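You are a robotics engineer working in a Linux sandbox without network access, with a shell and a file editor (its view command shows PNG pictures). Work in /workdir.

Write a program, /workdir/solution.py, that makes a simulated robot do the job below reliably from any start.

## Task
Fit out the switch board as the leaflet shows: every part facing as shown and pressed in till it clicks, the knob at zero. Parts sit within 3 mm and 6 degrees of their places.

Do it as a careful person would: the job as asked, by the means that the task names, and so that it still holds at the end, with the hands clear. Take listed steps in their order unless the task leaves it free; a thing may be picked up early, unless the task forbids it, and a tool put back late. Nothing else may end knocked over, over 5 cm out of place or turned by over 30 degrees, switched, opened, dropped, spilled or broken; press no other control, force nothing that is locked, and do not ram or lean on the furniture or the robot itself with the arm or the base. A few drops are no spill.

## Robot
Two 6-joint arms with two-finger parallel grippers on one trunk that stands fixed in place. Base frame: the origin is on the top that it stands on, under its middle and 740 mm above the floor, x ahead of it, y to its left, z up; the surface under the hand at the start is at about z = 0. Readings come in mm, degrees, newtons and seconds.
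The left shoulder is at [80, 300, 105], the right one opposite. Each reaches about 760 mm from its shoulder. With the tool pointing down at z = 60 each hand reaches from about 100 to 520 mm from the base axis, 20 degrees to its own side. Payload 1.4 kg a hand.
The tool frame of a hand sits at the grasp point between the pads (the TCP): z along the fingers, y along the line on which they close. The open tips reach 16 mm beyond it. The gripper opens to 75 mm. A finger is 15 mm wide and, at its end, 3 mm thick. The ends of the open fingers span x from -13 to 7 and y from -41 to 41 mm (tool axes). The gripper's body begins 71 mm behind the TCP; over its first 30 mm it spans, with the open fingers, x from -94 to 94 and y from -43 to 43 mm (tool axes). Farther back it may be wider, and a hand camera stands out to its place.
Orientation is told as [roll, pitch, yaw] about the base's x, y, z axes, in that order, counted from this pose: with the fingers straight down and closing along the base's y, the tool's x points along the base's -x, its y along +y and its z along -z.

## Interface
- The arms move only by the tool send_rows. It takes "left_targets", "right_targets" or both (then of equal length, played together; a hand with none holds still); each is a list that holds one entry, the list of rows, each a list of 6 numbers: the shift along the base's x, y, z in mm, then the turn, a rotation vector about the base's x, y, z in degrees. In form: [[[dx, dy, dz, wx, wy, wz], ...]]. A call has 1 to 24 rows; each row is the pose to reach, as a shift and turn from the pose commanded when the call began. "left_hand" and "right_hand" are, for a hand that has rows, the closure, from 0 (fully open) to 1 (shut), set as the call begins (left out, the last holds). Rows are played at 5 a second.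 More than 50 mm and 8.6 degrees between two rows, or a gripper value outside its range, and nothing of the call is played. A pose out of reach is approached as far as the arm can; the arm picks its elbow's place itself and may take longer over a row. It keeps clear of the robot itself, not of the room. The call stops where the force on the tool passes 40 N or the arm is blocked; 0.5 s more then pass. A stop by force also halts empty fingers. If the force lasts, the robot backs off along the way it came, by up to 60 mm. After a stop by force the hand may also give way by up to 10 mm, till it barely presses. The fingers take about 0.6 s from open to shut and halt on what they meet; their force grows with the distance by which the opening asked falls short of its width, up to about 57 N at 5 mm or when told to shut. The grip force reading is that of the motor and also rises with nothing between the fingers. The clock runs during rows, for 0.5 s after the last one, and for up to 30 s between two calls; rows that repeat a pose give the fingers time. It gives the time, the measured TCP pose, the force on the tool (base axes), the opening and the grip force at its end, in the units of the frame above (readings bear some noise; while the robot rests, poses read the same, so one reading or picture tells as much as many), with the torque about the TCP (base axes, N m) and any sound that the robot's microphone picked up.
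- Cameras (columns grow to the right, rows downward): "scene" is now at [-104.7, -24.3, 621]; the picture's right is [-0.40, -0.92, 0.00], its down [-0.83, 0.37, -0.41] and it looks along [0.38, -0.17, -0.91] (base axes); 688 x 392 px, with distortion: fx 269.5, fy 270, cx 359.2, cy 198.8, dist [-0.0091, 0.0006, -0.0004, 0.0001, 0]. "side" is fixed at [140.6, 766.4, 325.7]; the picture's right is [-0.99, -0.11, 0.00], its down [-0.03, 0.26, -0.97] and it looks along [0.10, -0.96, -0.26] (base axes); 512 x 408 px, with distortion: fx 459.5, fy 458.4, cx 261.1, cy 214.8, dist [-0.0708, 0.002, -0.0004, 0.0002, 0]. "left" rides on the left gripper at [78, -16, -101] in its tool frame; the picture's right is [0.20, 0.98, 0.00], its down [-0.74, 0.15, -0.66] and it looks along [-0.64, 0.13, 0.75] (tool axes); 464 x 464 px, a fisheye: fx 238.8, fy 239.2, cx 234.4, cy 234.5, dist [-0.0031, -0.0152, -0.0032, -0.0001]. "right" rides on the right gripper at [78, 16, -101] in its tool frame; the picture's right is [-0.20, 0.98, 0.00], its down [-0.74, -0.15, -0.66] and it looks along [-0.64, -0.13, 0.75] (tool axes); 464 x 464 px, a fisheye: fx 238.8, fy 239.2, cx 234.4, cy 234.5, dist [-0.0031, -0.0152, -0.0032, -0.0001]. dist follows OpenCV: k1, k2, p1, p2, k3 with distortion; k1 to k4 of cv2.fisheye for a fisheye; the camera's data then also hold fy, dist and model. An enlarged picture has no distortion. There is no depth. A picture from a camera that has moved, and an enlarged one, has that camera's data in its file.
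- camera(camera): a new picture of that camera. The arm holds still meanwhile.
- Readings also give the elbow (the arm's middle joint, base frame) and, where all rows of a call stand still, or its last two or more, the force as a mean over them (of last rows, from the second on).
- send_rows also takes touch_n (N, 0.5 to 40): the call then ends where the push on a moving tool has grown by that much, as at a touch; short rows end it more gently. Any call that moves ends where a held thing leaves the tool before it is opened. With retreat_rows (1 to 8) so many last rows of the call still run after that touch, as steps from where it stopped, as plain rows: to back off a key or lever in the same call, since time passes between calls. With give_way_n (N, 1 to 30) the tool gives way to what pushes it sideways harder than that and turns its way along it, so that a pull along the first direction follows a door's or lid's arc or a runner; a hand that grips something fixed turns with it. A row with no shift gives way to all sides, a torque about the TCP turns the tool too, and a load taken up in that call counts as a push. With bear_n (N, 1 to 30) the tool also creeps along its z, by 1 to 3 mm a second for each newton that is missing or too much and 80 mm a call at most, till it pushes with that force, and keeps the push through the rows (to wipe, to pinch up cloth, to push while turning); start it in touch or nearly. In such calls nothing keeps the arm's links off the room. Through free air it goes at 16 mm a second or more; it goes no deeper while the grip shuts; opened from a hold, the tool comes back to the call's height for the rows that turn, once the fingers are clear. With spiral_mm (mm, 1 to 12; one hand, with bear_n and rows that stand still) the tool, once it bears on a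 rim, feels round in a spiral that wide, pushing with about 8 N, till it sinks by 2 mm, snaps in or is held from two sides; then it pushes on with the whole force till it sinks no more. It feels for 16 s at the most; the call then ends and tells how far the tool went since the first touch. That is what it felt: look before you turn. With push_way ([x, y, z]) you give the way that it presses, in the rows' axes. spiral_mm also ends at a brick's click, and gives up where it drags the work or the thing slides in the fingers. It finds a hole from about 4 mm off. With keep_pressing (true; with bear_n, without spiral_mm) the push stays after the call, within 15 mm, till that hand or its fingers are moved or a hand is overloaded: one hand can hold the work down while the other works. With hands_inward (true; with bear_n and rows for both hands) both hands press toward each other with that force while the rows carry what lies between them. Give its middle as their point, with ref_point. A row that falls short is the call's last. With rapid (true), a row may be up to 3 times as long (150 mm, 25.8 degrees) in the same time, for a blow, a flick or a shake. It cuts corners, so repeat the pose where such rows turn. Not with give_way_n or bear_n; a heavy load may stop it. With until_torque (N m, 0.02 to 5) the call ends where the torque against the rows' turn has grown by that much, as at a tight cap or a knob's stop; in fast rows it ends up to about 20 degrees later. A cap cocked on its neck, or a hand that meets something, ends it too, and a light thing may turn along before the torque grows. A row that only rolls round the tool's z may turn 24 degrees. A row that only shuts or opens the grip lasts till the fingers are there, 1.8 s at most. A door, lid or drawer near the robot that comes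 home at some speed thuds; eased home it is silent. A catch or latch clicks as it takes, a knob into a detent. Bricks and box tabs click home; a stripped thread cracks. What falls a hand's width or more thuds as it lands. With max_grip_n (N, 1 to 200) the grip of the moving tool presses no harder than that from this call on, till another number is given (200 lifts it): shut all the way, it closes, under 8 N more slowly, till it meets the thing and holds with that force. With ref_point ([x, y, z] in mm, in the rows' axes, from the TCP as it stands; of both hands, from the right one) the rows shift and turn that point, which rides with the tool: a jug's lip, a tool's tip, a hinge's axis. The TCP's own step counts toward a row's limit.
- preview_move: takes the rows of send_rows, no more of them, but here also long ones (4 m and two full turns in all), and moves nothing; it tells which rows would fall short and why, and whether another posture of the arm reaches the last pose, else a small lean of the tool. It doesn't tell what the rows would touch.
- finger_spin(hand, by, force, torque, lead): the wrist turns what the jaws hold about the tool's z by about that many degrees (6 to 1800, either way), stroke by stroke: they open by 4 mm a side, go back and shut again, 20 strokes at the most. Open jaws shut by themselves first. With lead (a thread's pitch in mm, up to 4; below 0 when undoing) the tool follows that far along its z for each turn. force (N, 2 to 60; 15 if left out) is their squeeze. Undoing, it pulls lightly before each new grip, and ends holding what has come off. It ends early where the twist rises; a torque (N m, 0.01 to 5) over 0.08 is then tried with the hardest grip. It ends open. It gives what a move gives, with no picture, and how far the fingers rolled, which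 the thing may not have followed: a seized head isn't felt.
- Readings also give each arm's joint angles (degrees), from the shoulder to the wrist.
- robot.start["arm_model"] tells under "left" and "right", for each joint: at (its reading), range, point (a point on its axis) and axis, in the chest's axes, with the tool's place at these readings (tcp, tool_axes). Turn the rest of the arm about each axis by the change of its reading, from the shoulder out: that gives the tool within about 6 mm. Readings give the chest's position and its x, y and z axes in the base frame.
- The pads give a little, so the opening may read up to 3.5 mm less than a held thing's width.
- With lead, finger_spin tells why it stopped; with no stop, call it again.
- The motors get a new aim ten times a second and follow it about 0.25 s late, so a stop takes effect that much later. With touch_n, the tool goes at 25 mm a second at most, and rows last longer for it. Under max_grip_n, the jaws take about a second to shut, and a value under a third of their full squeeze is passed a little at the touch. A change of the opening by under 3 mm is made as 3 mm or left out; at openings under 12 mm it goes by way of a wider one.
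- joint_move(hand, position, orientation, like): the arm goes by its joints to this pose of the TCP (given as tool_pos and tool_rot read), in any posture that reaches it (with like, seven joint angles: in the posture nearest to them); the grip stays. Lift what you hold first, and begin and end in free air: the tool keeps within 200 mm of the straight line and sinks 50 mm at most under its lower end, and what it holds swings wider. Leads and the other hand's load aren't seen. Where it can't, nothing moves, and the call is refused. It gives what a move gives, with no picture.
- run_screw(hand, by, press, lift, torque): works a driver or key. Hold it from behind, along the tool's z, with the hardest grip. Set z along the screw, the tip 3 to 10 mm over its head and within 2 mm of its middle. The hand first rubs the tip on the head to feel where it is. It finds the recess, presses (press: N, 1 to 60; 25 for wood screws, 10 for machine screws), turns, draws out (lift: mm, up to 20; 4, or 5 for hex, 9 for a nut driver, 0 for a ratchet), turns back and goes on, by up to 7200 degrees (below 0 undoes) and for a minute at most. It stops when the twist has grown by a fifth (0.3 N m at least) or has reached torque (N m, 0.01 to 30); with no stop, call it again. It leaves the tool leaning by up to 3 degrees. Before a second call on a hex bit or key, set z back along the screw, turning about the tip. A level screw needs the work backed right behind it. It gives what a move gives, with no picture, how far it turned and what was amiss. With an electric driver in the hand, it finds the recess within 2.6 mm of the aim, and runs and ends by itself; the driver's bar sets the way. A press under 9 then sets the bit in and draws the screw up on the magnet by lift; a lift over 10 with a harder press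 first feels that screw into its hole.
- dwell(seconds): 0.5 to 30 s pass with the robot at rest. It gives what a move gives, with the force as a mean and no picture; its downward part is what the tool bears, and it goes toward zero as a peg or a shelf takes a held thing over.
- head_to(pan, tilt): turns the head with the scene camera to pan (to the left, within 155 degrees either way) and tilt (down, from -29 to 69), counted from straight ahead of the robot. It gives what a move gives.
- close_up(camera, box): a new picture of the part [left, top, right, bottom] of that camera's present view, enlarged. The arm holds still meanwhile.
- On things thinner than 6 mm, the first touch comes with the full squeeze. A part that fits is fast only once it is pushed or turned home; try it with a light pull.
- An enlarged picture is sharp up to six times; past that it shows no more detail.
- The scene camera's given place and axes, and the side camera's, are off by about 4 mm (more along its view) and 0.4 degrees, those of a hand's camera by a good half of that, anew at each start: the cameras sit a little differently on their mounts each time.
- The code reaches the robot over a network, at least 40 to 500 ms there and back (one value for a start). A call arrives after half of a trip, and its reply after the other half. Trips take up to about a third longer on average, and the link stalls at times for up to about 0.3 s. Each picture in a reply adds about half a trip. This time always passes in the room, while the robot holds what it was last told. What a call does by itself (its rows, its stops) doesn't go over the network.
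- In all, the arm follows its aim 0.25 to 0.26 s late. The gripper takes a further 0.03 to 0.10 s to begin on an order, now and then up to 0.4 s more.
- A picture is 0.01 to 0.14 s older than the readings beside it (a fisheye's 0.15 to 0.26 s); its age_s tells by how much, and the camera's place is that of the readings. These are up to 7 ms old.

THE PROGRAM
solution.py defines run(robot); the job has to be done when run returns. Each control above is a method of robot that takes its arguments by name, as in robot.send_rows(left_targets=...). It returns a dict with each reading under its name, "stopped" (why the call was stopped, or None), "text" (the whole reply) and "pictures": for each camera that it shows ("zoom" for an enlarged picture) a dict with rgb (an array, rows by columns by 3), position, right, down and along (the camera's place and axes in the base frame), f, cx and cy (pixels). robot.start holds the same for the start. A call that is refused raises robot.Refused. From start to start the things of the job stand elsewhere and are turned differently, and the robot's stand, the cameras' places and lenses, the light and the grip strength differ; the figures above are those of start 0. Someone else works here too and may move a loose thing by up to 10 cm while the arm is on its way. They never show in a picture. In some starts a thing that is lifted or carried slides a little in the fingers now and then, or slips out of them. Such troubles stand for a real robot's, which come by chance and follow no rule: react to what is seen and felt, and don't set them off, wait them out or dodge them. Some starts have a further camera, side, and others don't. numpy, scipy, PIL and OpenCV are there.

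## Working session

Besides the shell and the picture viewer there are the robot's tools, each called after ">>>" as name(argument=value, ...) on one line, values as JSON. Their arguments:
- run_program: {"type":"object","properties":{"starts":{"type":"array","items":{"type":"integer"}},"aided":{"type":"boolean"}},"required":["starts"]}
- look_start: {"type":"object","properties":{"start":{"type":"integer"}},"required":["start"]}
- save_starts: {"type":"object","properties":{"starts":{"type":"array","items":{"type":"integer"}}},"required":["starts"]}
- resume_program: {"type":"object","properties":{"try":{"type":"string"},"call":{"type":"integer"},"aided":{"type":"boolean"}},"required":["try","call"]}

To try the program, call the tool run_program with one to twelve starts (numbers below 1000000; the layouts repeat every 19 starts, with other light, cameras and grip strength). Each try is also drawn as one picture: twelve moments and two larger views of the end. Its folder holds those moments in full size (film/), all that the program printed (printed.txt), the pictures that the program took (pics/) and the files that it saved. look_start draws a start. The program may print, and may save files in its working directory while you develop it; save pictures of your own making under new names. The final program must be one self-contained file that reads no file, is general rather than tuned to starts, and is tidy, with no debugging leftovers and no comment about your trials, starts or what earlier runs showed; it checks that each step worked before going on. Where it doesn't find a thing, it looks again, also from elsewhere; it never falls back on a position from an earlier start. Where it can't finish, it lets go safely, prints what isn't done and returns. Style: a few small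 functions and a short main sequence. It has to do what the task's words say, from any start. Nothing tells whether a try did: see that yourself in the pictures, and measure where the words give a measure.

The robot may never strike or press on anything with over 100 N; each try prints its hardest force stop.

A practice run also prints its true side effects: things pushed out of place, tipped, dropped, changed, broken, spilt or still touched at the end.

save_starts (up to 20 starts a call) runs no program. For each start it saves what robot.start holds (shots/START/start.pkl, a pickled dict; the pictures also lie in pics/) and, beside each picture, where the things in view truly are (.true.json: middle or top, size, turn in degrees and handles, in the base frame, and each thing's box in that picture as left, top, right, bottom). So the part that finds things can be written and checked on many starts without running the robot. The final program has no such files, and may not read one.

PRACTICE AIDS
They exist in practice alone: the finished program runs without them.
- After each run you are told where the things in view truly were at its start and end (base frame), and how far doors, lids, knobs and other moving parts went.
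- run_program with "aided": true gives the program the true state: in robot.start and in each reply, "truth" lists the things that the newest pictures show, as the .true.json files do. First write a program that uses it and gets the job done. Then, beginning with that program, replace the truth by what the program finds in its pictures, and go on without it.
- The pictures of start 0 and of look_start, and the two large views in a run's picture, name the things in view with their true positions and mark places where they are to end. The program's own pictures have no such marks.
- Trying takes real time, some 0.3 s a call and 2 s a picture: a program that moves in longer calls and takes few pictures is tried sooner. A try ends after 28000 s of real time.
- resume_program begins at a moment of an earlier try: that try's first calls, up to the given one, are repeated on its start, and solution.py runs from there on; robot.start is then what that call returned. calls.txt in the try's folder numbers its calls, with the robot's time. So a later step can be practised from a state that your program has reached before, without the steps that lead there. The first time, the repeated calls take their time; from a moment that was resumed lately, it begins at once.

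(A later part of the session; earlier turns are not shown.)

```bash
cd /workdir; cat src/40_kin.py src/50_hand.py src/60_job.py
```

```text
# ---------------------------------------------------------------- kinematics

DOWN = np.diag([-1.0, 1, -1, 1])
JOINTS = [0, 1, 3, 4, 5, 6]
LEVER = np.array([1, 1, 1, 3.5, 3.5, 3.5])


class Chain:
    """An arm's six joints, in degrees."""

    def __init__(self, model, chest):
        self.q0, self.range = np.array(model["at"])[JOINTS], np.array(model["range"])[JOINTS]
        self.points, self.axes = np.array(model["point"])[JOINTS] + chest, unit(np.array(model["axis"])[JOINTS])
        self.tool = shift(*np.add(model["tcp"], chest))
        self.tool[:3, :3] = Rotation.from_matrix(np.array(model["tool_axes"]).T).as_matrix()

    def forward(self, q, slopes=False):
        T, axes, points = np.eye(4), [], []
        for R, axis, point in zip(Rotation.from_rotvec(self.axes * (q - self.q0)[:, None], degrees=True).as_matrix(), self.axes, self.points):
            axes.append(T[:3, :3] @ axis)
            points.append(carry(T, point))
            T = T @ np.r_[np.c_[R, point - R @ point], [[0, 0, 0, 1]]]
        T = T @ self.tool
        return (T, np.c_[np.radians(np.cross(axes, T[:3, 3] - points)), axes].T) if slopes else T

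    def inverse(self, target, q=None, margin=3.0):
        """The joint angles nearest to a tool pose, and by how much they miss it."""
        q = self.q0 if q is None else q
        for _ in range(40):
            T, J = self.forward(q, True)
            miss, J = step_to(T, target) * LEVER, J * LEVER[:, None]
            step = np.linalg.solve(J.T @ J + 0.01 * np.eye(6), J.T @ miss)
            was, q = q, np.clip(q + step * min(1, 25 / max(np.abs(step).max(), 1e-9)), self.range[:, 0] + margin, self.range[:, 1] - margin)
            if np.abs(q - was).max() < 0.003:
                break
        return q, norm(miss)


def read_pose(reply, side):
    roll, pitch, yaw = reply[side + "_tool_rot"]
    return pose(reply[side + "_tool_pos"], yaw, pitch, roll) @ DOWN


# ---------------------------------------------------------------- hands

SAG = np.array([0, 2.8, -2.3, 2.9, 0, 0])
CRUISE = 108.0
STIFFNESS = np.radians([85, 85, 85, 5.7, 5.7, 5.7]) * 1000


def slack(mm, degrees):
    return np.array([mm] * 3 + [degrees] * 3, float)


def at_height(T, z):
    return shift(z=z - T[2, 3]) @ T


class Mishap(Exception):
    """A step that didn't work."""


class Lost(Mishap):
    """A thing isn't where it was last seen."""


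class Hand:
    """An arm with its gripper and camera. Poses are true ones; sightings tell how the readings differ from them.

    A joint trails its aim by bias + drag when it moves up and by bias - drag when it moves down."""

    def __init__(self, robot, side):
        self.robot, self.side = robot, side
        self.chain = Chain(robot.start["arm_model"][side], robot.start["chest position"])
        self.bias, self.drag = np.array([0, -0.3, 0.23, -0.2, -0.12, 0.1]), np.array([0.43, 1.3, 1.05, 0.95, 1.0, 0.9])
        self.reading, self.sightings, self.weights, self.travelled = read_pose(robot.start, side), [], [], 0.0
        self.held, self.grip, self.grasped, self.clicks = None, None, 0.0, 0
        self.note(robot.start)
        self.aim = self.q
        self.lens = View(robot.start["pictures"][side])
        self.lens.T = nominal = inv(self.reading) @ self.lens.T
        fingers = self.parts()[:2]
        locate_camera(self.lens, fingers, fingers, slack(2, 0.2))
        fit(self.lens, slack(2, 0.2), {t: FIXED for t in fingers}, anchors={self.lens: nominal})

    def parts(self):
        return [Thing("finger", shift(y=self.width / 2)), Thing("thumb", shift(y=-self.width / 2)), Thing("palm", np.eye(4))]

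    def note(self, reply):
        was, self.reading = self.reading, read_pose(reply, self.side)
        self.travelled += norm(step_to(was, self.reading) * LEVER)
        self.q = self.chain.inverse(self.reading, np.array(reply[self.side + "_joint angles"])[JOINTS], 0)[0]
        self.width, self.force = reply[self.side + "_width"], np.array(reply[self.side + "_wrist_force"])
        self.clicks += any(word in reply.get("text", "") for word in ("snap", "click"))

    def _traits(self, reading):
        q = self.chain.inverse(reading, self.q)[0]
        J = self.chain.forward(q, True)[1]
        return q, J, self.travelled, step_to(self.chain.forward(q), self.chain.forward(q + SAG))

    @staticmethod
    def _covariance(a, b):
        near = np.exp(-0.5 * np.sum(((a[0] - b[0]) / [50, 35, 35, 35, 40, 90]) ** 2))
        recent = np.exp(-abs(a[2] - b[2]) / 150 - 0.5 * np.sum(((a[0] - b[0]) / 25) ** 2))
        return a[1] @ b[1].T + np.diag(slack(16, 1) * (1 + 0.5 * near + 0.08 * recent))

    def sighted(self, T):
        """Notes the present true pose. Of past sightings the latest are kept, and one for each posture."""
        here = self._traits(self.reading)
        older = [s for s in self.sightings[:-4] if all(np.abs(s[0][0] - later[0][0]).max() > 6 for later in self.sightings[-4:])]
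        past = self.sightings = older[-30:] + self.sightings[-4:] + [(here, step_to(self.reading, T) - here[3])]
        K = np.block([[self._covariance(a, b) for b, _ in past] for a, _ in past]) + np.diag(np.tile(slack(0.02, 0.002), len(past)))
        self.weights = np.linalg.solve(K, np.concatenate([e for _, e in past])).reshape(-1, 6)

    def error(self, reading):
        """The step from a read pose to the true one, by a Gaussian process over the sightings."""
        here = self._traits(reading)
        return here[3] + sum(self._covariance(here, b) @ w for (b, _), w in zip(self.sightings, self.weights))

    @property
    def T(self):
        return moved(self.reading, self.error(self.reading))

    def as_read(self, T):
        reading = T
        for _ in range(3):
            reading = moved(reading, step_to(moved(reading, self.error(reading)), T))
        return reading

    def send(self, aims, width=None, **options):
        """Plays joint aims; False if the robot stopped short."""
        rows, last = [], self.aim
        for aim in np.clip(aims, self.chain.range[:, 0] + 1, self.chain.range[:, 1] - 1):
            n = parts_of(step_to(self.chain.forward(last), self.chain.forward(aim)), 44, 7.5)
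            rows += [last + (aim - last) * (i + 1) / n for i in range(n)]
            last = aim
        if width is not None:
            options[self.side + "_hand"] = float(np.clip(1 - width / 75, 0, 1))
        for i in range(0, len(rows), 24):
            origin = self.chain.forward(self.aim)
            options[self.side + "_targets"] = [[step_to(origin, self.chain.forward(q)).round(3).tolist() for q in rows[i:i + 24]]]
            reply = self.robot.send_rows(**options)
            self.note(reply)
            self.aim = rows[i:i + 24][-1]
            short = reply["stopped"] or "out of reach" in reply["text"]
            if short or "bear_n" in options:
                self.relax()
            if self.held and self.width < self.grasped - 5:
                self.held.T, lost, self.held = self.T @ self.grip, self.held, None
                raise Lost(f"the {lost.kind} slipped out of the fingers")
            if short:
                return False
        return True

    def relax(self):
        """Sets the robot's aim to where the arm is, which ends any push and makes the aim known again."""
        self.aim = self.q
        roll, pitch, yaw = Rotation.from_matrix((self.reading @ DOWN)[:3, :3]).as_euler("xyz", degrees=True)
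        with suppress(self.robot.Refused):
            self.note(self.robot.joint_move(hand=self.side, position=self.reading[:3, 3].tolist(), orientation=[roll, pitch, yaw],
                                            like=np.insert(self.q, 2, 0).tolist()))

    def follow(self, joints, width=None):
        """Leads the joints through these angles, aiming past each by what its friction holds back."""
        joints = np.array([self.q, *joints])
        way = np.sign(np.gradient(joints, axis=0)) * (np.ptp(joints, axis=0) > 0.2)
        aims = joints + self.bias + way * self.drag
        if not self.send([*aims, aims[-1]], width):
            raise Mishap(f"the {self.side} arm was stopped on its way")

    def move(self, *targets, pace=40.0, width=None):
        """Moves the tool along straight lines, pace mm at a time."""
        joints, start = [self.q], self.reading
        for target in map(self.as_read, targets):
            step = step_to(start, target)
            n = parts_of(step, pace, 7)
            for i in range(n):
                joints.append(self.chain.inverse(moved(start, step * (i + 1) / n), joints[-1])[0])
            start = target
        self.follow(joints[1:], width)

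    def rise(self):
        if self.T[2, 3] < CRUISE - 8:
            self.move(at_height(self.T, CRUISE), pace=15)

    def travel(self, T, width=None):
        """Goes up, and then by the joints to above a pose."""
        self.rise()
        start, end = self.q, self.chain.inverse(self.as_read(at_height(T, max(CRUISE, T[2, 3]))))[0]
        floor = min(self.reading[2, 3], self.chain.forward(end)[2, 3])
        joints = np.linspace(start, end, int(np.abs((end - start) / [6, 6, 6, 8, 8, 9]).max()) + 2)[1:]
        self.follow([self.chain.inverse(at_height(U, max(floor, U[2, 3])), q)[0] for q in joints for U in [self.chain.forward(q)]], width)

    def reaches(self, T):
        """Whether the tool gets to a pose and to above it, with room for a run-up."""
        q, miss = self.chain.inverse(self.as_read(T), margin=6)
        return miss < 0.5 and self.chain.inverse(self.as_read(shift(z=45) @ T), q, margin=5)[1] < 0.5

    def stays_clear(self, poses):
        """Whether the robot lets the tool go to each of these poses in turn, and a little way round them."""
        path, q = [], self.aim
        for T in map(self.as_read, poses):
            was, q = q, self.chain.inverse(at_height(T, CRUISE))[0]
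            path += [self.chain.forward(between) for between in np.linspace(was, q, 6)[1:]]
            path += [shift(x, y, 8) @ T for x, y in ((12, 0), (0, 12), (-12, 0), (0, -12))] + [self.chain.forward(q)]
        rows = [step_to(self.chain.forward(self.aim), T).round(2).tolist() for T in path]
        return "would meet" not in self.robot.preview_move(**{self.side + "_targets": [rows]})["text"]

    def settle(self, T):
        """Comes to a pose with a short run-up of every joint, from above and in the sense in which the tool sinks."""
        goal = self.as_read(T)
        q = self.chain.inverse(goal, self.q)[0]
        sinking = np.linalg.solve(self.chain.forward(q, True)[1], [0, 0, -1, 0, 0, 0])
        way = np.r_[1, np.sign(sinking[1:4]), 1, 1]
        aim = q + self.bias + way * self.drag
        run_up = way * (2 * self.drag + np.r_[1, np.clip(np.abs(sinking[1:4]) * 12, 1, 2.5), 1.3, 1.3])
        if not self.send([aim - k * run_up for k in (1, 1, 1, 0.6, 0.4, 0.2, 0, 0)]):
            raise Mishap(f"the {self.side} arm was stopped on its way")
        short = np.clip(q - self.q, -1, 1)
        self.bias, self.drag = self.bias + 0.35 * short, self.drag + 0.15 * way * short

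    def push(self, T, point, newtons):
        """Aims so that this point of the tool, stopped at pose T, bears straight down with about that force."""
        q = self.chain.inverse(self.as_read(T), self.q)[0]
        force = np.array([0, 0, -newtons])
        J = self.chain.forward(q, True)[1]
        give = (np.degrees(J[:3].T @ force) + J[3:].T @ np.cross(T[:3, :3] @ point, force)) / STIFFNESS
        aim = q + self.bias + give + np.clip(give, -self.drag, self.drag)
        return self.send([self.aim + (aim - self.aim) * k for k in (0.25, 0.5, 0.75, 1, 1, 1)])

    def jaws(self, width):
        self.send([self.aim] * 4, width)

    def picture(self, centre=None, half=80):
        """A view through the hand's camera, enlarged about a point of the tool if one is given; posed in the tool's axes."""
        if centre is None:
            view = View(self.robot.camera(camera=self.side)["pictures"][self.side])
        else:
            u, v = self.lens.project(centre)
            view = View(self.robot.close_up(camera=self.side, box=[u - half, v - half, u + half, v + half])["pictures"]["zoom"])
        view.T = self.lens.T
        riders = self.parts() + ([Thing(self.held.kind, self.grip)] if self.held else [])
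        view.riders = [Thing(t.kind, inv(view.T) @ t.T) for t in riders]
        return view


# ---------------------------------------------------------------- seeing with a hand

ON_THE_TABLE = np.array([1.0, 1.0, 0.2, 0.1, 0.1, 1.5])
PAD, TIP = np.array([-2.5, 0, 10]), np.array([2.0, 0, 16])
ROUND = ("carrier", "knob")


def look(hand, things):
    """Finds the hand's true pose, and refines those of the things, from a picture."""
    view, things = hand.picture(), [t for t in things if t is not hand.held]
    view.T = guess = hand.T @ view.T
    room = slack(5, 2) if hand.sightings else slack(8, 3)
    match = locate_camera(view, things, things, room)
    fit(view, room, {t: ON_THE_TABLE for t in things}, anchors={view: guess})
    if match > 0.3:
        hand.sighted(view.T @ inv(hand.lens.T))
    return view


def squared(kind, grip):
    """A held part's pose in the tool as flat pads leave it: midway between them and square to them."""
    across = grip[1, :3] * [1, 1, 0] if kind in ROUND else np.round(grip[1, :3])
    square = moved(grip, np.r_[0, 0, 0, np.degrees(np.cross(grip[:3, :3] @ unit(across), [0, 1, 0]))])
    square[1, 3] = 0
    return square


def examine(hand, things):
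    """Finds from a close view how the held part sits in the fingers, and refines the hand's pose."""
    view, things = hand.picture(None if hand.held.kind == "cover" else np.array([0, 0, 18])), [t for t in things if t is not hand.held]
    around = [t.placed(inv(hand.T) @ t.T) for t in things]
    view.riders, guesses = view.riders[:-1], []
    for swing in (0, 10, -10, 20, -20):
        part = Thing(hand.held.kind, shift(*PAD) @ pose(pitch=swing) @ shift(*-PAD) @ hand.grip)
        locate_camera(view, [part], around, slack(3, 1))
        part.T, view.T = hand.lens.T @ inv(view.T) @ part.T, hand.lens.T
        fit(view, FIXED, {part: np.array([4, 0.7, 4, 1, 5, 1])}, around, (6, 5, 4, 3, 2, 2), {part: squared(part.kind, part.T)})
        guesses.append(part)
        if part.match > 0.55:
            break
    part = max(guesses, key=lambda t: t.match)
    hand.grip = part.T
    view.riders[3:] = [Thing(part.kind, inv(view.T) @ part.T)]
    view.T = hand.T @ view.T
    fit(view, slack(0.5, 0.2), {t: FIXED for t in things}, reaches=(4, 3, 2, 2))
    hand.sighted(view.T @ inv(hand.lens.T))
    return view, part


def tool_at(T, point, turn, tilt):
    """The tool's pose with a point of its own at the origin of T, leaning by tilt toward its camera."""
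    return T @ pose((0, 0, 0), turn, -tilt) @ DOWN @ shift(*-point)
```

```bash
cd /workdir; cat src/70_flow.py
```

```text
# ---------------------------------------------------------------- the job

# A part is taken at grip and is width thick there. Its foot is lined up at the height hover in the board, begins to go in at
# mouth, is led to entry, is in once it is below deep, and is home at seat. It is pressed on its top by the fingers, spread by
# that much, or else while they hold it.
Handling = namedtuple("Handling", "grip width hover mouth entry deep seat top spread")
MODULE = Handling((0, 0, 28.6), 44, 55, 38, 25, 35.5, 14, 36, 0)
HANDLING = dict(
    switch=MODULE, geyser=MODULE, pilot=MODULE, socket=MODULE._replace(top=33),
    fuse=MODULE._replace(top=33, spread=22), regulator=MODULE._replace(top=33, spread=26),
    cover=Handling((14, 0, 10.5), 21.5, 61, 47, 44, 48.5, 38, 8, 0),
    carrier=Handling((0, 0, 24), 17, 54, 47, 36, 44.8, 33, None, None),
    knob=Handling((0, 0, 12), 27, 63, 57, 48, 55.2, 47.5, None, None),
    lamp=Handling((0, 0, 27), 42, 54, 47, 36, 44.8, 33, None, None))
LEAFLET = [("switch", -2.5, 1), ("switch", -1.5, 1), ("switch", -0.5, 1), ("switch", 0.5, 1), ("switch", 2.5, -1),
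           ("socket", 1, -1), ("regulator", 2, 1), ("geyser", -0.5, -1), ("pilot", -1.5, -1), ("fuse", -2.5, -1),
           ("cover", 0, 0), ("carrier", -2.5, -1), ("knob", 2, 1), ("lamp", 1, -1)]
TILTS = (14, 8, 20, 2, -4, 26, 32)


def sideways(miss, part):
    """How far a small step takes the mating faces of a part sideways."""
    return np.hypot(norm(miss[:2]), np.radians(miss[5]) * (0.6 * part.shape.radius if part else 20))


class Job:
    def __init__(self, robot):
        self.robot, self.hands = robot, [Hand(robot, "left"), Hand(robot, "right")]
        self.loose, self.things, self.box = [kind for kind, _, _ in LEAFLET], [], Thing("box", np.eye(4))
        self.out, self.setbacks = list(self.hands), 0

    @property
    def holder(self):
        return next((hand for hand in self.hands if hand.held), None)

    def use(self, user):
        """Gives one hand, or none, the work space: any other is parked at its side."""
        for hand in [hand for hand in self.out if hand is not user]:
            way = 1 if hand.side == "left" else -1
            hand.travel(pose((210, 490 * way, 170), 20 * way) @ DOWN)
        self.out = [user] if user else []

    def enlarged(self, whole, spots):
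        """Close views through the head's camera that show these places."""
        corner, done = np.array(whole.rgb.shape[1::-1]) - 1, []
        for spot in spots:
            if whole.holds(whole.project(spot)) and all(norm(spot - other) > 100 for other in done):
                done.append(spot)
                half = 0.18 * corner
                middle = np.clip(whole.project(spot), half, corner - half)
                yield View(self.robot.close_up(camera="scene", box=[*(middle - half), *(middle + half)])["pictures"]["zoom"])

    def viewpoints(self):
        """Sets of views of the table: from the head, of the likely places and then of all, and at last from each hand."""
        likely = [t.T[:3, 3] for t in self.things if t.kind != "tray" and not tray_under(t, self.things)]
        for pan in (0, 20, -20):
            self.use(None)
            self.robot.head_to(pan=pan, tilt=55)
            whole = View(self.robot.camera(camera="scene")["pictures"]["scene"])
            big = [t.T[:3, 3] for kind, n in (("tray", 2), ("box", 1)) for _, t in sightings(whole, Thing(kind, np.eye(4)), kind, n)]
            everywhere = [np.array([x, y + 8 * pan, 0]) for x in (200, 450) for y in (-260, 0, 260)]
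            yield self.enlarged(whole, big + likely + (everywhere if pan else []))
        for hand, way in zip(self.hands, (1, -1)):
            for x, y in ((330, 380), (330, 130), (200, 60)):
                self.use(hand)
                hand.travel(pose((x, y * way, 190)) @ DOWN)
                yield [look(hand, self.things)]

    def survey(self):
        """Finds the board, the trays and the parts that are still to be fitted."""
        held, seen = [hand.held for hand in self.hands if hand.held], []
        wanted = ["box", "tray", "tray"] + self.loose[len(held):]
        for hand in self.hands:
            hand.sightings = []
        for views in self.viewpoints():
            for view in views:
                for kind in dict.fromkeys(wanted):
                    model = Thing(kind, shift(z=FEET.get(kind, 4)), self.box.own if kind == "box" else None)
                    face = "board" if kind == "box" and "cover" not in self.loose else kind
                    seen += [(*found, view.T[:3, 3]) for found in sightings(view, model, face, wanted.count(kind) + 5)]
            self.things = select(seen, wanted)
            missing = Counter(wanted) - Counter(t.kind for t in self.things)
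            if not missing:
                self.box = next(t for t in self.things if t.kind == "box")
                for _, thing, eye in seen:
                    if thing in self.things and thing.kind in HANDLING:
                        thing.T = upright(thing, self.things, yaw_of(self.box.T), eye)
                self.things += held
                return
        raise Lost("not found: " + ", ".join(missing))

    def holds(self, kind, places, hands, tilts):
        """The hands and the tool's poses on a part with which they get to all these places, the handiest first."""
        for tilt in tilts:
            for hand in hands:
                turns = range(0, 360, 15) if kind in ROUND else (0, 180)
                holds = [tool_at(shift(*HANDLING[kind].grip), PAD, turn, tilt) for turn in turns]
                holds = [hold for hold in holds if all(hand.reaches(T @ hold) for T in places)]
                twist = (0, 45, -45)[self.setbacks % 3]
                holds.sort(key=lambda hold: max(abs(hand.chain.inverse(T @ hold)[0][5] - twist) for T in places))
                yield from ((hand, hold) for hold in holds[::3 if kind in ROUND else 1])

    def choose(self, kind, *places, hands=None, tilts=TILTS[:5]):
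        for hand, hold in self.holds(kind, places, hands or self.hands, tilts):
            self.use(hand)
            if hand.stays_clear([T @ hold for T in places]):
                return hand, hold

    def free_spots(self, part):
        """Places on the bare table in front of the robot, the roomiest first."""
        def room(xy):
            return min(60, norm(xy) - 75, *(t.gap([*xy, 0]) for t in self.things if t is not part))
        spots = [(x, y) for x in range(120, 330, 20) for y in range(-140, 141, 20) if room((x, y)) > 35]
        return [pose((*xy, 0), yaw_of(self.box.T)) for xy in sorted(spots, key=lambda xy: 0.1 * abs(xy[1]) - room(xy))]

    def miss(self, hand, goal, target):
        """Looks, and tells the step from the held part, or else the pads, to where they are to be."""
        look(hand, self.things)
        if target and target.match < 0.35:
            raise Lost(f"the {target.kind} isn't where it was")
        if hand.held:
            examine(hand, self.things)
        point = hand.grip if hand.held else shift(*PAD)
        return step_to(hand.T @ point, goal() @ point)

    def approach(self, hand, goal, target, width=None):
        """Takes the tool to above a pose and looks."""
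        self.use(hand)
        hand.travel(goal(), width)
        self.miss(hand, goal, target)

    def align(self, hand, goal, target, tolerance):
        """Brings the tool to a pose that follows what the hand sees."""
        for attempt in range(9):
            hand.settle(goal())
            miss = self.miss(hand, goal, target)
            if sideways(miss, hand.held) < tolerance * (1 + 0.08 * attempt) and norm(miss[3:]) < 2 * tolerance:
                return
        if sideways(miss, hand.held) > tolerance + 4:
            raise Lost(f"the {hand.side} hand doesn't come to its place")

    def opening(self, part, hold):
        """How wide the fingers may open beside a part's neighbours."""
        half = HANDLING[part.kind].width / 2
        for play in (9, 7, 5, 3.5)[min(self.setbacks // 2, 2):]:
            backs = carry(part.T @ hold, [(x, side * (half + play + 6), 5) for x in (-14, -4, 6) for side in (-1, 1)])
            if all(t.gap(backs) > 2 for t in self.things if t.kind in HANDLING and t is not part):
                break
        return 2 * (half + play)

    def pick(self, part, hand, hold):
        handling, opening = HANDLING[part.kind], self.opening(part, hold)
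        above = shift(z=part.shape.height - handling.grip[2] + 14)
        self.approach(hand, lambda: part.T @ hold, part, opening)
        self.align(hand, lambda: above @ part.T @ hold, part, (opening - handling.width) / 9 + 0.2)
        hand.move(part.T @ hold, pace=6)
        miss = self.miss(hand, lambda: part.T @ hold, part)
        if norm(miss[:2]) > 6 or miss[2] < -6:
            raise Mishap(f"the fingers don't get round the {part.kind}")
        grip = squared(part.kind, inv(hand.T) @ part.T)
        hand.jaws(0)
        if abs(hand.width - handling.width) > 4:
            hand.jaws(opening)
            raise Lost(f"the fingers missed the {part.kind}")
        hand.held, hand.grip, hand.grasped = part, grip, hand.width
        hand.rise()
        examine(hand, self.things)

    def let_go(self, hand):
        hand.held.T, hand.held = hand.T @ hand.grip, None
        hand.jaws(hand.width + 10)
        hand.move(shift(z=35) @ hand.T, pace=10)

    def set_down(self, hand, spot):
        part = hand.held
        self.approach(hand, lambda: spot @ inv(hand.grip), None)
        self.align(hand, lambda: shift(z=15) @ spot @ inv(hand.grip), None, 4.0)
        hand.move(shift(z=-1.5) @ spot @ inv(hand.grip), pace=4)
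        self.let_go(hand)
        part.T = pose((*part.T[:2, 3], 0), yaw_of(part.T))
        look(hand, self.things)

    def relay(self, part, goal):
        """Takes a part to where a hand that gets to its place can take it."""
        for spot in self.free_spots(part):
            first = any(self.holds(part.kind, [spot, goal], self.hands, TILTS[:5])) and self.choose(part.kind, part.T, spot, tilts=TILTS)
            if first:
                self.pick(part, *first)
                return self.set_down(first[0], spot)

    def fetch(self, kind, seat):
        """Takes a part in a hand that gets it to its place."""
        part = min((t for t in self.things if t.kind == kind), key=lambda t: norm(t.T[:2, 3] - self.box.T[:2, 3]))
        choice = self.choose(kind, part.T, self.box.T @ seat)
        if not choice and kind not in ("cover", *IN_HOLDERS):
            self.relay(part, self.box.T @ seat)
        choice = choice or self.choose(kind, part.T, self.box.T @ seat, tilts=TILTS)
        if not choice:
            raise Lost(f"the {kind} is out of reach")
        self.pick(part, *choice)

    def insert(self, hand, seat):
        """Leads the held part into its place, lifting it for a new try where it misses."""
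        part, handling, lead = hand.held, HANDLING[hand.held.kind], np.zeros(2)

        def tool(height):
            return self.box.T @ at_height(seat, height) @ inv(hand.grip)
        self.approach(hand, lambda: tool(handling.hover), self.box)
        for attempt in range(9):
            self.align(hand, lambda: shift(*lead) @ tool(handling.hover), self.box, 1.1)
            hand.move(tool(handling.mouth + 4), pace=3)
            miss = self.miss(hand, lambda: tool(handling.mouth + 4), self.box)
            if sideways(miss, part) < 1.3 + 0.1 * attempt:
                hand.move(tool(handling.mouth + 1), tool(handling.entry), pace=3)
                if self.miss(hand, lambda: tool(handling.deep), self.box)[2] > 0:
                    return
            else:
                lead = np.clip(lead + 0.3 * miss[:2], -1, 1)
            hand.move(tool(handling.hover + 4), pace=8)
        raise Mishap(f"the {part.kind} doesn't go in")

    def bear_down(self, hand, T, point):
        """Presses ever harder till the part clicks; tells whether it did."""
        for newtons in (10, 15, 20, 25):
            if self.clicks or not hand.push(T, point, newtons):
                break
        else:
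            if not self.clicks:
                hand.send([hand.aim] * 10, bear_n=30, push_way=[0, 0, -1])
        hand.push(T, point, 0)
        return self.clicks

    @property
    def clicks(self):
        return sum(hand.clicks for hand in self.hands)

    def standing_out(self, hand, part, seat):
        """Finds how a part lies that was let into its place, and tells by how much it stands out."""
        rest, handling = [t for t in self.things if t is not part], HANDLING[part.kind]
        view = look(hand, rest)
        guesses = [part.placed(self.box.T @ at_height(seat, z)) for z in np.arange(handling.seat, handling.mouth + 4, 3)]
        for guess in guesses:
            fit(view, FIXED, {guess: np.array([1, 1, 2, 2, 2, 2])}, rest)
        best = max(guesses, key=lambda t: t.match)
        if best.match < 0.35:
            raise Lost(f"the {part.kind} isn't in its place")
        part.T = best.T
        off = inv(self.box.T @ seat) @ part.T
        return off[2, 3] + np.radians(lean_of(off)) * 0.6 * part.shape.radius

    def place(self, kind, seat):
        """Puts a part into its place in the board."""
        if not self.holder:
            self.fetch(kind, seat)
        hand, part = self.holder, self.holder.held
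        for each in self.hands:
            each.clicks = 0
        self.insert(hand, seat)
        if HANDLING[kind].top is None and not self.bear_down(hand, self.box.T @ shift(z=1.5) @ seat @ inv(hand.grip), hand.grip[:3, 3]):
            raise Mishap(f"the {kind} doesn't click")
        self.let_go(hand)
        if not self.clicks and self.standing_out(hand, part, seat) > 5.5:
            raise Mishap(f"the {kind} lies on top of its place")
        self.things.remove(part)
        self.loose.remove(kind)
        self.box.own = self.box.shape.joined(part.shape, seat)

    def press(self, kind, seat):
        """Presses a part that lies in its place till it clicks, with the other hand after each setback."""
        handling = HANDLING[kind]
        hands = sorted(self.hands, key=lambda hand: hand not in self.out)
        choice = self.choose(kind, self.box.T @ seat, hands=hands[::-1 if self.setbacks % 2 else 1], tilts=TILTS)
        if not choice:
            raise Lost(f"the {kind} is out of reach")
        hand, turned = choice[0], shift(*-choice[1][:3, 3]) @ choice[1]

        def tool(height=0.0):
            return self.box.T @ seat @ shift(z=handling.top + 1.5 + height) @ turned @ shift(*-TIP)
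        if norm(step_to(hand.T, tool()) * LEVER) > 70:
            self.approach(hand, tool, self.box)
        hand.jaws(handling.spread)
        self.align(hand, lambda: tool(SHAPES[kind].height - handling.top + 8), self.box, 2.5)
        hand.move(tool(-2), pace=4)
        self.bear_down(hand, tool(), TIP)
        hand.move(tool(35), pace=12)
        if not self.clicks:
            raise Mishap(f"the {kind} doesn't click")

    def persist(self, step, *arguments):
        """Does a step, and after a mishap tries it anew, looking for things again where they are lost."""
        lost = not self.things
        for self.setbacks in range(6):
            try:
                if lost:
                    self.survey()
                return step(*arguments)
            except (Mishap, self.robot.Refused) as mishap:
                print(mishap)
                lost = isinstance(mishap, Lost)
                for hand in self.out:
                    with suppress(Mishap):
                        hand.rise()
        raise Mishap("too many setbacks")

    def fit_part(self, kind, column, row):
        seat = shift(column * PITCH, row * ROW, HANDLING[kind].seat)
        self.persist(self.place, kind, seat)
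        if not self.clicks:
            self.persist(self.press, kind, seat)

    def withdraw(self):
        """Sets down what is still held and takes the hands away."""
        with suppress(Mishap, self.robot.Refused):
            if hand := self.holder:
                spots = [spot for spot in self.free_spots(hand.held) if hand.reaches(spot @ inv(hand.grip))]
                self.set_down(hand, (spots + [hand.held.T])[0])
        with suppress(Mishap, self.robot.Refused):
            self.use(None)


def run(robot):
    job = Job(robot)
    for done, step in enumerate(LEAFLET):
        try:
            job.fit_part(*step)
        except Mishap:
            print("Not done:", ", ".join(kind for kind, _, _ in LEAFLET[done:]))
            break
    else:
        print("All parts have clicked home.")
    job.withdraw()
```

```bash
cd /workdir; cat build.sh exp/trace.py summ.sh; cat /tmp/fake.py; cat sv.py; cat /tmp/t4.py
```

```text
#!/bin/bash
# usage: build.sh [extra files]
cd /workdir; cat src/*.py > core.py; cat core.py "$@" > solution.py; python3 -m py_compile solution.py
import pickle
np.set_printoptions(precision=2,suppress=True,linewidth=190)
SHOTS=[]; OWN={}
def _th(things): 
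    return [(t.kind,t.T,t.own and OWN.setdefault(id(t.own),(t.own,dict(rows=t.own.rows,bodies=t.own.bodies)))[1]) for t in things]
def _jpg(d):
    return dict(d,rgb=cv2.imencode('.jpg',np.asarray(d['rgb']),[cv2.IMWRITE_JPEG_QUALITY,95,cv2.IMWRITE_JPEG_SAMPLING_FACTOR,cv2.IMWRITE_JPEG_SAMPLING_FACTOR_444])[1])
_look,_examine,_select=look,examine,select
def look(hand,things,*a,**k):
    T0=hand.T; v=_look(hand,things,*a,**k); things=[t for t in things if t is not hand.held]
    print('    #%d look'%len(SHOTS),round(total_match(things),2),step_to(T0,hand.T))
    SHOTS.append(('look',_jpg(v.data),v.T,_th(things),[(t.kind,t.T) for t in v.riders],None)); return v
def examine(hand,things,*a,**k):
    T0,g0=hand.T,hand.grip; v,p=_examine(hand,things,*a,**k); things=[t for t in things if t is not hand.held]
    print('    #%d examine'%len(SHOTS),round(p.match,2),step_to(g0,hand.grip),'cam',step_to(T0,hand.T)[:3],'sq',step_to(squared(p.kind,hand.grip),hand.grip)[[1,3,5]])
    SHOTS.append(('exam',_jpg(v.data),v.T,_th(things),[(t.kind,t.T) for t in v.riders[:3]],(p.kind,v.T@inv(hand.lens.T)@p.T))); return v,p
def select(seen,wanted):
    f=_select(seen,wanted); print('  SELECT',' '.join('%s:%.2f'%(t.kind[:3],s) for s,t,_ in seen if t in f),'| missing',list(Counter(wanted)-Counter(t.kind for t in f)),
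      '| rest',sorted([(round(float(s),2),t.kind) for s,t,_ in seen if all(norm(t.T[:2,3]-o.T[:2,3])>12 for o in f)])[::-1][:3]); return f
_note=Hand.note
def note(self,r):
    _note(self,r); Hand.t=r.get('t',0)
    for l in r.get('text','').split('\n'):
        if l and not l.startswith(('left_','right_','t:','chest','head pan','left joints','right joints','stops so far')): print('   >>',r['t'],l)
Hand.note=note
def _wrap(cls,name,before=None,after=None):
    f=getattr(cls,name)
    def g(self,*a,**k):
        if before: before(self,*a,**k)
        r=f(self,*a,**k)
        if after: after(self,r,*a,**k)
        return r
    setattr(cls,name,g)
import sys
_wrap(Job,'miss',after=lambda s,r,h,g,t: print('   %s'%sys._getframe(2).f_code.co_name,r,t and (t.kind,round(t.match,2),t.seen)))
_wrap(Job,'fit_part',lambda s,*a: print('PART',*a,'t',Hand.t))
_wrap(Job,'pick',lambda s,p,h,hold: print('  pick',h.side,round(lean_of(hold@DOWN)),round(yaw_of(hold)),p.T[:3,3],'opening',s.opening(p,hold)))
_wrap(Job,'set_down',lambda s,h,T: print('  relay',T[:2,3]))
_wrap(Job,'press',lambda s,*a: print('  press'))
_wrap(Job,'standing_out',after=lambda s,r,h,p,seat: print('   lies',round(r,1),step_to(s.box.T@seat,p.T)))
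_wrap(Job,'bear_down',after=lambda s,r,h,T,p: print('   clicks',r,h.side,round(lean_of(T@DOWN)),h.force))
_wrap(Job,'survey',after=lambda s,r: print('  SURVEY',Hand.t,' '.join('%s(%.0f,%.0f,%.0f;%.0f)'%(t.kind[:3],*t.T[:3,3],yaw_of(t.T)) for t in s.things)))
_wrap(Hand,'push',after=lambda s,r,T,p,n: n and print('   push',n,r,step_to(s.T,T)[:3],s.force))
_wrap(Hand,'jaws',after=lambda s,r,w: w==0 and s.width>1 and print('   width',s.width))
_wrap(Hand,'stays_clear',after=lambda s,r,p: r or print('  NOT CLEAR',s.side))
_wrap(Hand,'relax',lambda s: print('   relax',s.force))
_init=Mishap.__init__
def _mi(self,*a): _init(self,*a); print('MISHAP',Hand.t,*a)
Mishap.__init__=_mi
_run=run
def run(robot):
    try: _run(robot)
    finally:
        pickle.dump(SHOTS,open('shots.pkl','wb')); print('END',Hand.t); print(' '*3300+'.')
#!/bin/bash
for d in runs/$1_start*; do echo "== ${d#runs/}: $(grep -E 'MISHAP|>>|clicks 0|NOT CLEAR|Not done|All parts|END|Error|relax' $d/printed.txt | grep -v 'heard: snap' | cut -c1-${2:-110} | sed 's/^ *//' | uniq -c | sed 's/^ *//; s/^1 //' | head -${3:-12} | tr '\n' '|')"; done
import sys; sys.path.insert(0,'/workdir')
from dev import *
import solution as C,pickle,glob,time
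class R:
    class Refused(Exception): pass
    def head_to(s,**k): pass
    def camera(s,camera): return dict(pictures=dict(scene=load(sorted(glob.glob(s.d+'/pics/*_scene.png'))[1][:-4])))
    def close_up(s,camera,box):
        w=C.View(s.camera(0)['pictures']['scene']); zs=[load(f[:-4]) for f in sorted(glob.glob(s.d+'/pics/*_zoom.png'))[:3]]
        mid=lambda z:w.project(z['position']+500*(z['along']+z['right']*(344-z['cx'])/z['f']+z['down']*(195-z['cy'])/z['f']))
        return dict(pictures=dict(zoom=min(zs,key=lambda z:C.norm(mid(z)-np.array(box).reshape(2,2).mean(0)))))
for st in eval(sys.argv[1]):
    r=R(); r.d=f'/workdir/runs/015_start{st}'; r.start=pickle.load(open(f'/workdir/shots/{st}/start.pkl','rb'))
    j=C.Job(r); j.out=[]; t0=time.time(); j.survey(); print(time.time()-t0)


    th=truth_things(C,st); E=np.array([C.step_to(o.T,t.T) for t in j.things if t.kind!='tray' for o in [min([o for o in th if o.kind==t.kind],key=lambda o:C.norm(o.T[:3,3]-t.T[:3,3]))]]); print('  err',st,np.abs(E).max(0),[t.T[:2,3].round() for t in j.things if t.kind=='tray'])
import sys,glob,json; sys.path.insert(0,'/workdir')
from dev import *
import core as C
def sets():
    for d in sorted(glob.glob('/workdir/runs/01[45]_start*')):
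        s=int(d.split('start')[1]); over=C.View(load(sorted(glob.glob(d+'/pics/*_scene.png'))[1][:-4]))
        yield s,over,[C.View(load(f[:-4])) for f in sorted(glob.glob(d+'/pics/*_zoom.png'))[:3]],truth_things(C,s)
import sys; sys.path.insert(0,'/workdir')
from sv import *
np.set_printoptions(precision=2,suppress=True,linewidth=200)
ims=[]
for s,over,zs,th in sets():
    if s not in(3,5,10): continue
    for v in (over,zs[0],zs[2]):
        ts=[]
        for kind,z in(('tray',0),('box',0),('cover',24)):
            r=list(C.sightings(v,C.Thing(kind,C.shift(z=z)),kind,4)); print(s,kind,[(round(float(a),2),round(t.match,2),*t.T[:2,3].round().astype(int).tolist()) for a,t in r])
            ts+=[t for a,t in sorted(r,key=lambda x:-x[0])[:1+(kind=='tray')]]
        ims.append(draw(C,v,ts,[],k=1)[:,40:660])
tile(ims,3,'pics/m1.png')
```

```bash
cd /workdir; cat dev.py show.py ba2.py setg.py; ls runs | tail -40; ls shots
```

```text
import json,numpy as np,cv2
from PIL import Image
def load(path):
    p=json.load(open(path+'.json'))
    p={k:(np.array(v,float) if isinstance(v,list) else v) for k,v in p.items()}
    p['rgb']=np.array(Image.open(path+'.png').convert('RGB'))
    return p
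def proj(p,P):
    d=np.asarray(P,float)-p['position']
    x,y,z=d@p['right'],d@p['down'],d@p['along']
    return np.stack([p['cx']+p['f']*x/z,p['cy']+p.get('fy',p['f'])*y/z],-1)
def rect(p,x0,x1,y0,y1,z,s=5,gamma=1.0,grid=10):
    xs=np.arange(x1,x0,-1/s); ys=np.arange(y1,y0,-1/s)
    X,Y=np.meshgrid(xs,ys,indexing='ij')
    uv=proj(p,np.stack([X,Y,np.full_like(X,z)],-1)).astype(np.float32)
    im=cv2.remap(p['rgb'],uv[...,0],uv[...,1],cv2.INTER_CUBIC)
    im=(255*(im/255.)**gamma).astype(np.uint8)
    for x in np.arange(np.ceil(x0/grid)*grid,x1,grid):
        v=int((x1-x)*s); cv2.line(im,(0,v),(8,v),(255,255,0)); cv2.putText(im,str(int(x)),(10,v+4),0,0.35,(255,255,0))
    for y in np.arange(np.ceil(y0/grid)*grid,y1,grid):
        u=int((y1-y)*s); cv2.line(im,(u,0),(u,8),(255,255,0)); cv2.putText(im,str(int(y)),(u-10,20),0,0.35,(255,255,0))
    return im
KIND={'surface box':'box','switch module':'switch','fan regulator module':'regulator','socket module':'socket','fuse module':'fuse','pilot lamp module':'pilot','geyser switch module':'geyser','cover plate':'cover','regulator knob':'knob','fuse carrier':'carrier','night lamp':'lamp'}
def truth_things(C,s):
    t=json.load(open(f'/workdir/shots/{s%19}/pics/000_scene.true.json'))['things']
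    return [C.Thing(KIND[o['name']],C.pose(o['centre'][:2]+[o['foot_top_z'][0]],o['yaw'])) for o in t if KIND.get(o['name']) in C.SHAPES]
def draw(C,view,things,others=None,k=2,gamma=1.0):
    im=cv2.resize((255*(view.rgb/255.)**gamma).astype(np.uint8),None,fx=k,fy=k,interpolation=cv2.INTER_CUBIC)
    for t in things:
        rows=C.outline(view,t,things if others is None else others)
        if not len(rows): continue
        _,uv,n,_=C.trace(view,t.T,rows); off,w=C.find_edges(view,uv,n,rows[:,5],2)
        for p,o,ww in zip(uv,off,w):
            cv2.circle(im,tuple(int(round(v*16)) for v in (p+.5)*k-.5),14,(0,255,0) if abs(o)<.8 and ww>.3 else (255,0,255),-1,cv2.LINE_AA,4)
    return im
def tile(ims,cols,out):
    h=max(i.shape[0] for i in ims);w=max(i.shape[1] for i in ims)
    W=np.zeros((h*((len(ims)+cols-1)//cols),w*cols,3),np.uint8)
    for k,i in enumerate(ims): W[k//cols*h:k//cols*h+i.shape[0],k%cols*w:k%cols*w+i.shape[1]]=i
    Image.fromarray(W).save(out)
def plot(series,size=(460,330),title=''):
    W,H=size; im=np.full((H,W,3),255,np.uint8); X=np.concatenate([s[0] for s in series]); Y=np.concatenate([s[1] for s in series])
    x0,x1,y0,y1=X.min(),X.max()+1e-9,Y.min(),Y.max()+1e-9; cols=[(200,0,0),(0,0,220),(0,140,0),(200,120,0),(150,0,150),(0,150,150)]
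    f=lambda x,y:(int(45+(x-x0)/(x1-x0)*(W-55)),int(H-20-(y-y0)/(y1-y0)*(H-40)))
    for y in np.linspace(y0,y1,6): cv2.line(im,f(x0,y),f(x1,y),(225,225,225)); cv2.putText(im,f'{y:.2f}',(0,f(x0,y)[1]),0,.4,(0,0,0))
    for x in np.linspace(x0,x1,6): cv2.putText(im,f'{x:.1f}',(f(x,y0)[0]-12,H-4),0,.4,(0,0,0))
    for k,(x,y) in enumerate(series):
        P=[f(a,b) for a,b in zip(x,y)]
        for a,b in zip(P,P[1:]): cv2.line(im,a,b,cols[k%6])
        for a in P: cv2.circle(im,a,2,cols[k%6],-1)
    cv2.putText(im,title,(50,14),0,.5,(0,0,0)); return im
import sys; sys.path.insert(0,'/workdir')
from dev import *
import core as C, pickle
def thing(a):
    t=C.Thing(a[0],a[1])
    if len(a)>2 and a[2]: t.own=C.Shape(); t.own.__dict__=a[2]
    return t
def shot(s):
    tag,p,T,th,rid,held=s[:6]; p=dict(p,rgb=cv2.imdecode(p['rgb'],1)) if p['rgb'].ndim<3 else p; v=C.View(p); v.T=T; v.riders=[thing(a) for a in rid]
    return v,[thing(a) for a in th]+([thing(held)] if held else [])
if __name__=='__main__':
    S=pickle.load(open(sys.argv[1]+'/shots.pkl','rb'))
    idx=eval(sys.argv[2]) if len(sys.argv)>2 else range(len(S))
    k=float(sys.argv[3]) if len(sys.argv)>3 else 1
    ims=[]
    for i in idx:
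        if i>=len(S): break
        v,th=shot(S[i]); im=draw(C,v,th if len(sys.argv)<5 else [],k=k,gamma=.7); cv2.putText(im,f'{i} {S[i][0]}',(3,14),0,.5,(255,255,0)); ims.append(im)
    tile(ims,max(1,min(len(ims),int(1900//ims[0].shape[1]))),'pics/m1.png')
import sys,time; sys.path.insert(0,'/workdir')
from dev import *
import core as C,pickle
from show import shot
from scipy.spatial import cKDTree
np.set_printoptions(precision=2,suppress=True,linewidth=150)
def bundle(items,kind,keys,rounds):
    # items: (view, thing, others, slack, anchor)
    for reach in rounds:
        S0=C.make_shapes()[kind]; C.SHAPES[kind]=S0; D={}
        for k in keys:
            C.G[k]+=0.1; S1=C.make_shapes()[kind]; C.G[k]-=0.1
            a,b=S0.rows,S1.rows
            f=lambda r:np.c_[r[:,0],3*np.abs(r[:,1]),3*(r[:,2]+r[:,3])]
            j=cKDTree(f(b)).query(f(a))[1]; d=b[j,0]-a[:,0]; d-=a[:,1]*np.sum(d*a[:,1],1)[:,None]
            d[np.linalg.norm(d,axis=1)>0.35]=0; D[k]=d/0.1
        tree=cKDTree(S0.rows.reshape(-1,18))
        H=np.eye(len(keys))*2; g=np.zeros(len(keys)); ms=[]
        for v,t,others,sl_,anc in items:
            C.fit(v,C.FIXED,{t:sl_},others,(reach,reach),{t:anc}); ms.append(t.match)
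            rows=C.outline(v,t,others)
            if not len(rows): continue
            idx=tree.query(rows.reshape(-1,18))[1]
            P,uv,n,sl=C.trace(v,t.T,rows); o,w=C.find_edges(v,uv,n,rows[:,5],reach)
            Jg=np.stack([np.sum(sl*(D[k][idx]@t.T[:3,:3].T),1) for k in keys],1)
            J=np.c_[Jg,sl,np.radians(np.cross(P-t.T[:3,3],sl))]; w=w/(1+(o/(.5*reach))**2)**2
            A=J.T@(J*w[:,None]);b=J.T@(w*o);n=len(keys);pr=(0.4*reach/sl_)**2;b[n:]+=pr*C.step_to(t.T,anc)
            K=A[:n,n:]@np.linalg.inv(A[n:,n:]+np.diag(pr))
            H+=A[:n,:n]-K@A[n:,:n];g+=b[:n]-K@b[n:]
        d=np.linalg.solve(H,g)
        for k,x in zip(keys,d): C.G[k]=round(max(0.05,C.G[k]+float(np.clip(x,-1,1))),2)
        print(reach,np.mean(ms).round(3),np.abs(d).max().round(2),end=' | ',flush=True)
    C.SHAPES.update(C.make_shapes()); print('\n',np.array(ms))
    sd=np.sqrt(np.diag(np.linalg.inv(H)))
    print(' '.join(f'{k}={C.G[k]}({s:.2f})' for k,s in zip(keys,sd)))
def collect(run,idx,kind):
    S=pickle.load(open(f'runs/{run}/shots.pkl','rb')); out=[]
    for i in idx:
        v,th=shot(S[i]); held=S[i][0]=='exam'
        t=th[-1] if held else [t for t in th if t.kind==kind][0]
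        assert t.kind==kind
        out.append((v,t,[o for o in th if o is not t],np.array([4,4,4,2,2,2.]) if held else np.array([2,2,2,.3,.3,2.]),t.T.copy()))
    return out
if __name__=='__main__':
    kind=sys.argv[1]; keys=sys.argv[2].split(','); items=sum((collect(r,i,kind) for r,i in eval(sys.argv[3])),[])
    bundle(items,kind,keys,eval(sys.argv[4]))
    json.dump(C.G,open('/tmp/G.json','w'))
    ims=[]
    for v,t,o,_,_ in items[:8]:
        im=draw(C,v,[t],o+[t],k=2,gamma=.7); u,w=(2*v.project(C.carry(t.T,[0,0,15]))).astype(int).clip(230,698); ims.append(im[w-230:w+230,u-230:u+230])
    tile(ims,4,'pics/m1.png')
import json,re
G=json.load(open('/tmp/G.json'))
s=open('/workdir/src/20_models.py').read()
s=re.sub(r"^G = dict\(.*\)$","G = dict("+", ".join(f"{k}={v}" for k,v in G.items())+")",s,flags=re.M)
open('/workdir/src/20_models.py','w').write(s)
002_start0
003_start7
004_start7
005_start7
006_start26
006_start7
007_start26
008_start7
009_start0
010_start0
011_start26
012_start26
012_start45
013_start26
014_start0
014_start26
014_start7
015_start1
015_start10
015_start12
015_start13
015_start15
015_start2
015_start3
015_start4
015_start5
015_start6
015_start8
015_start9
016_start1
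0
1
10
11
12
13
14
15
16
17
18
2
3
4
5
6
7
8
9
```

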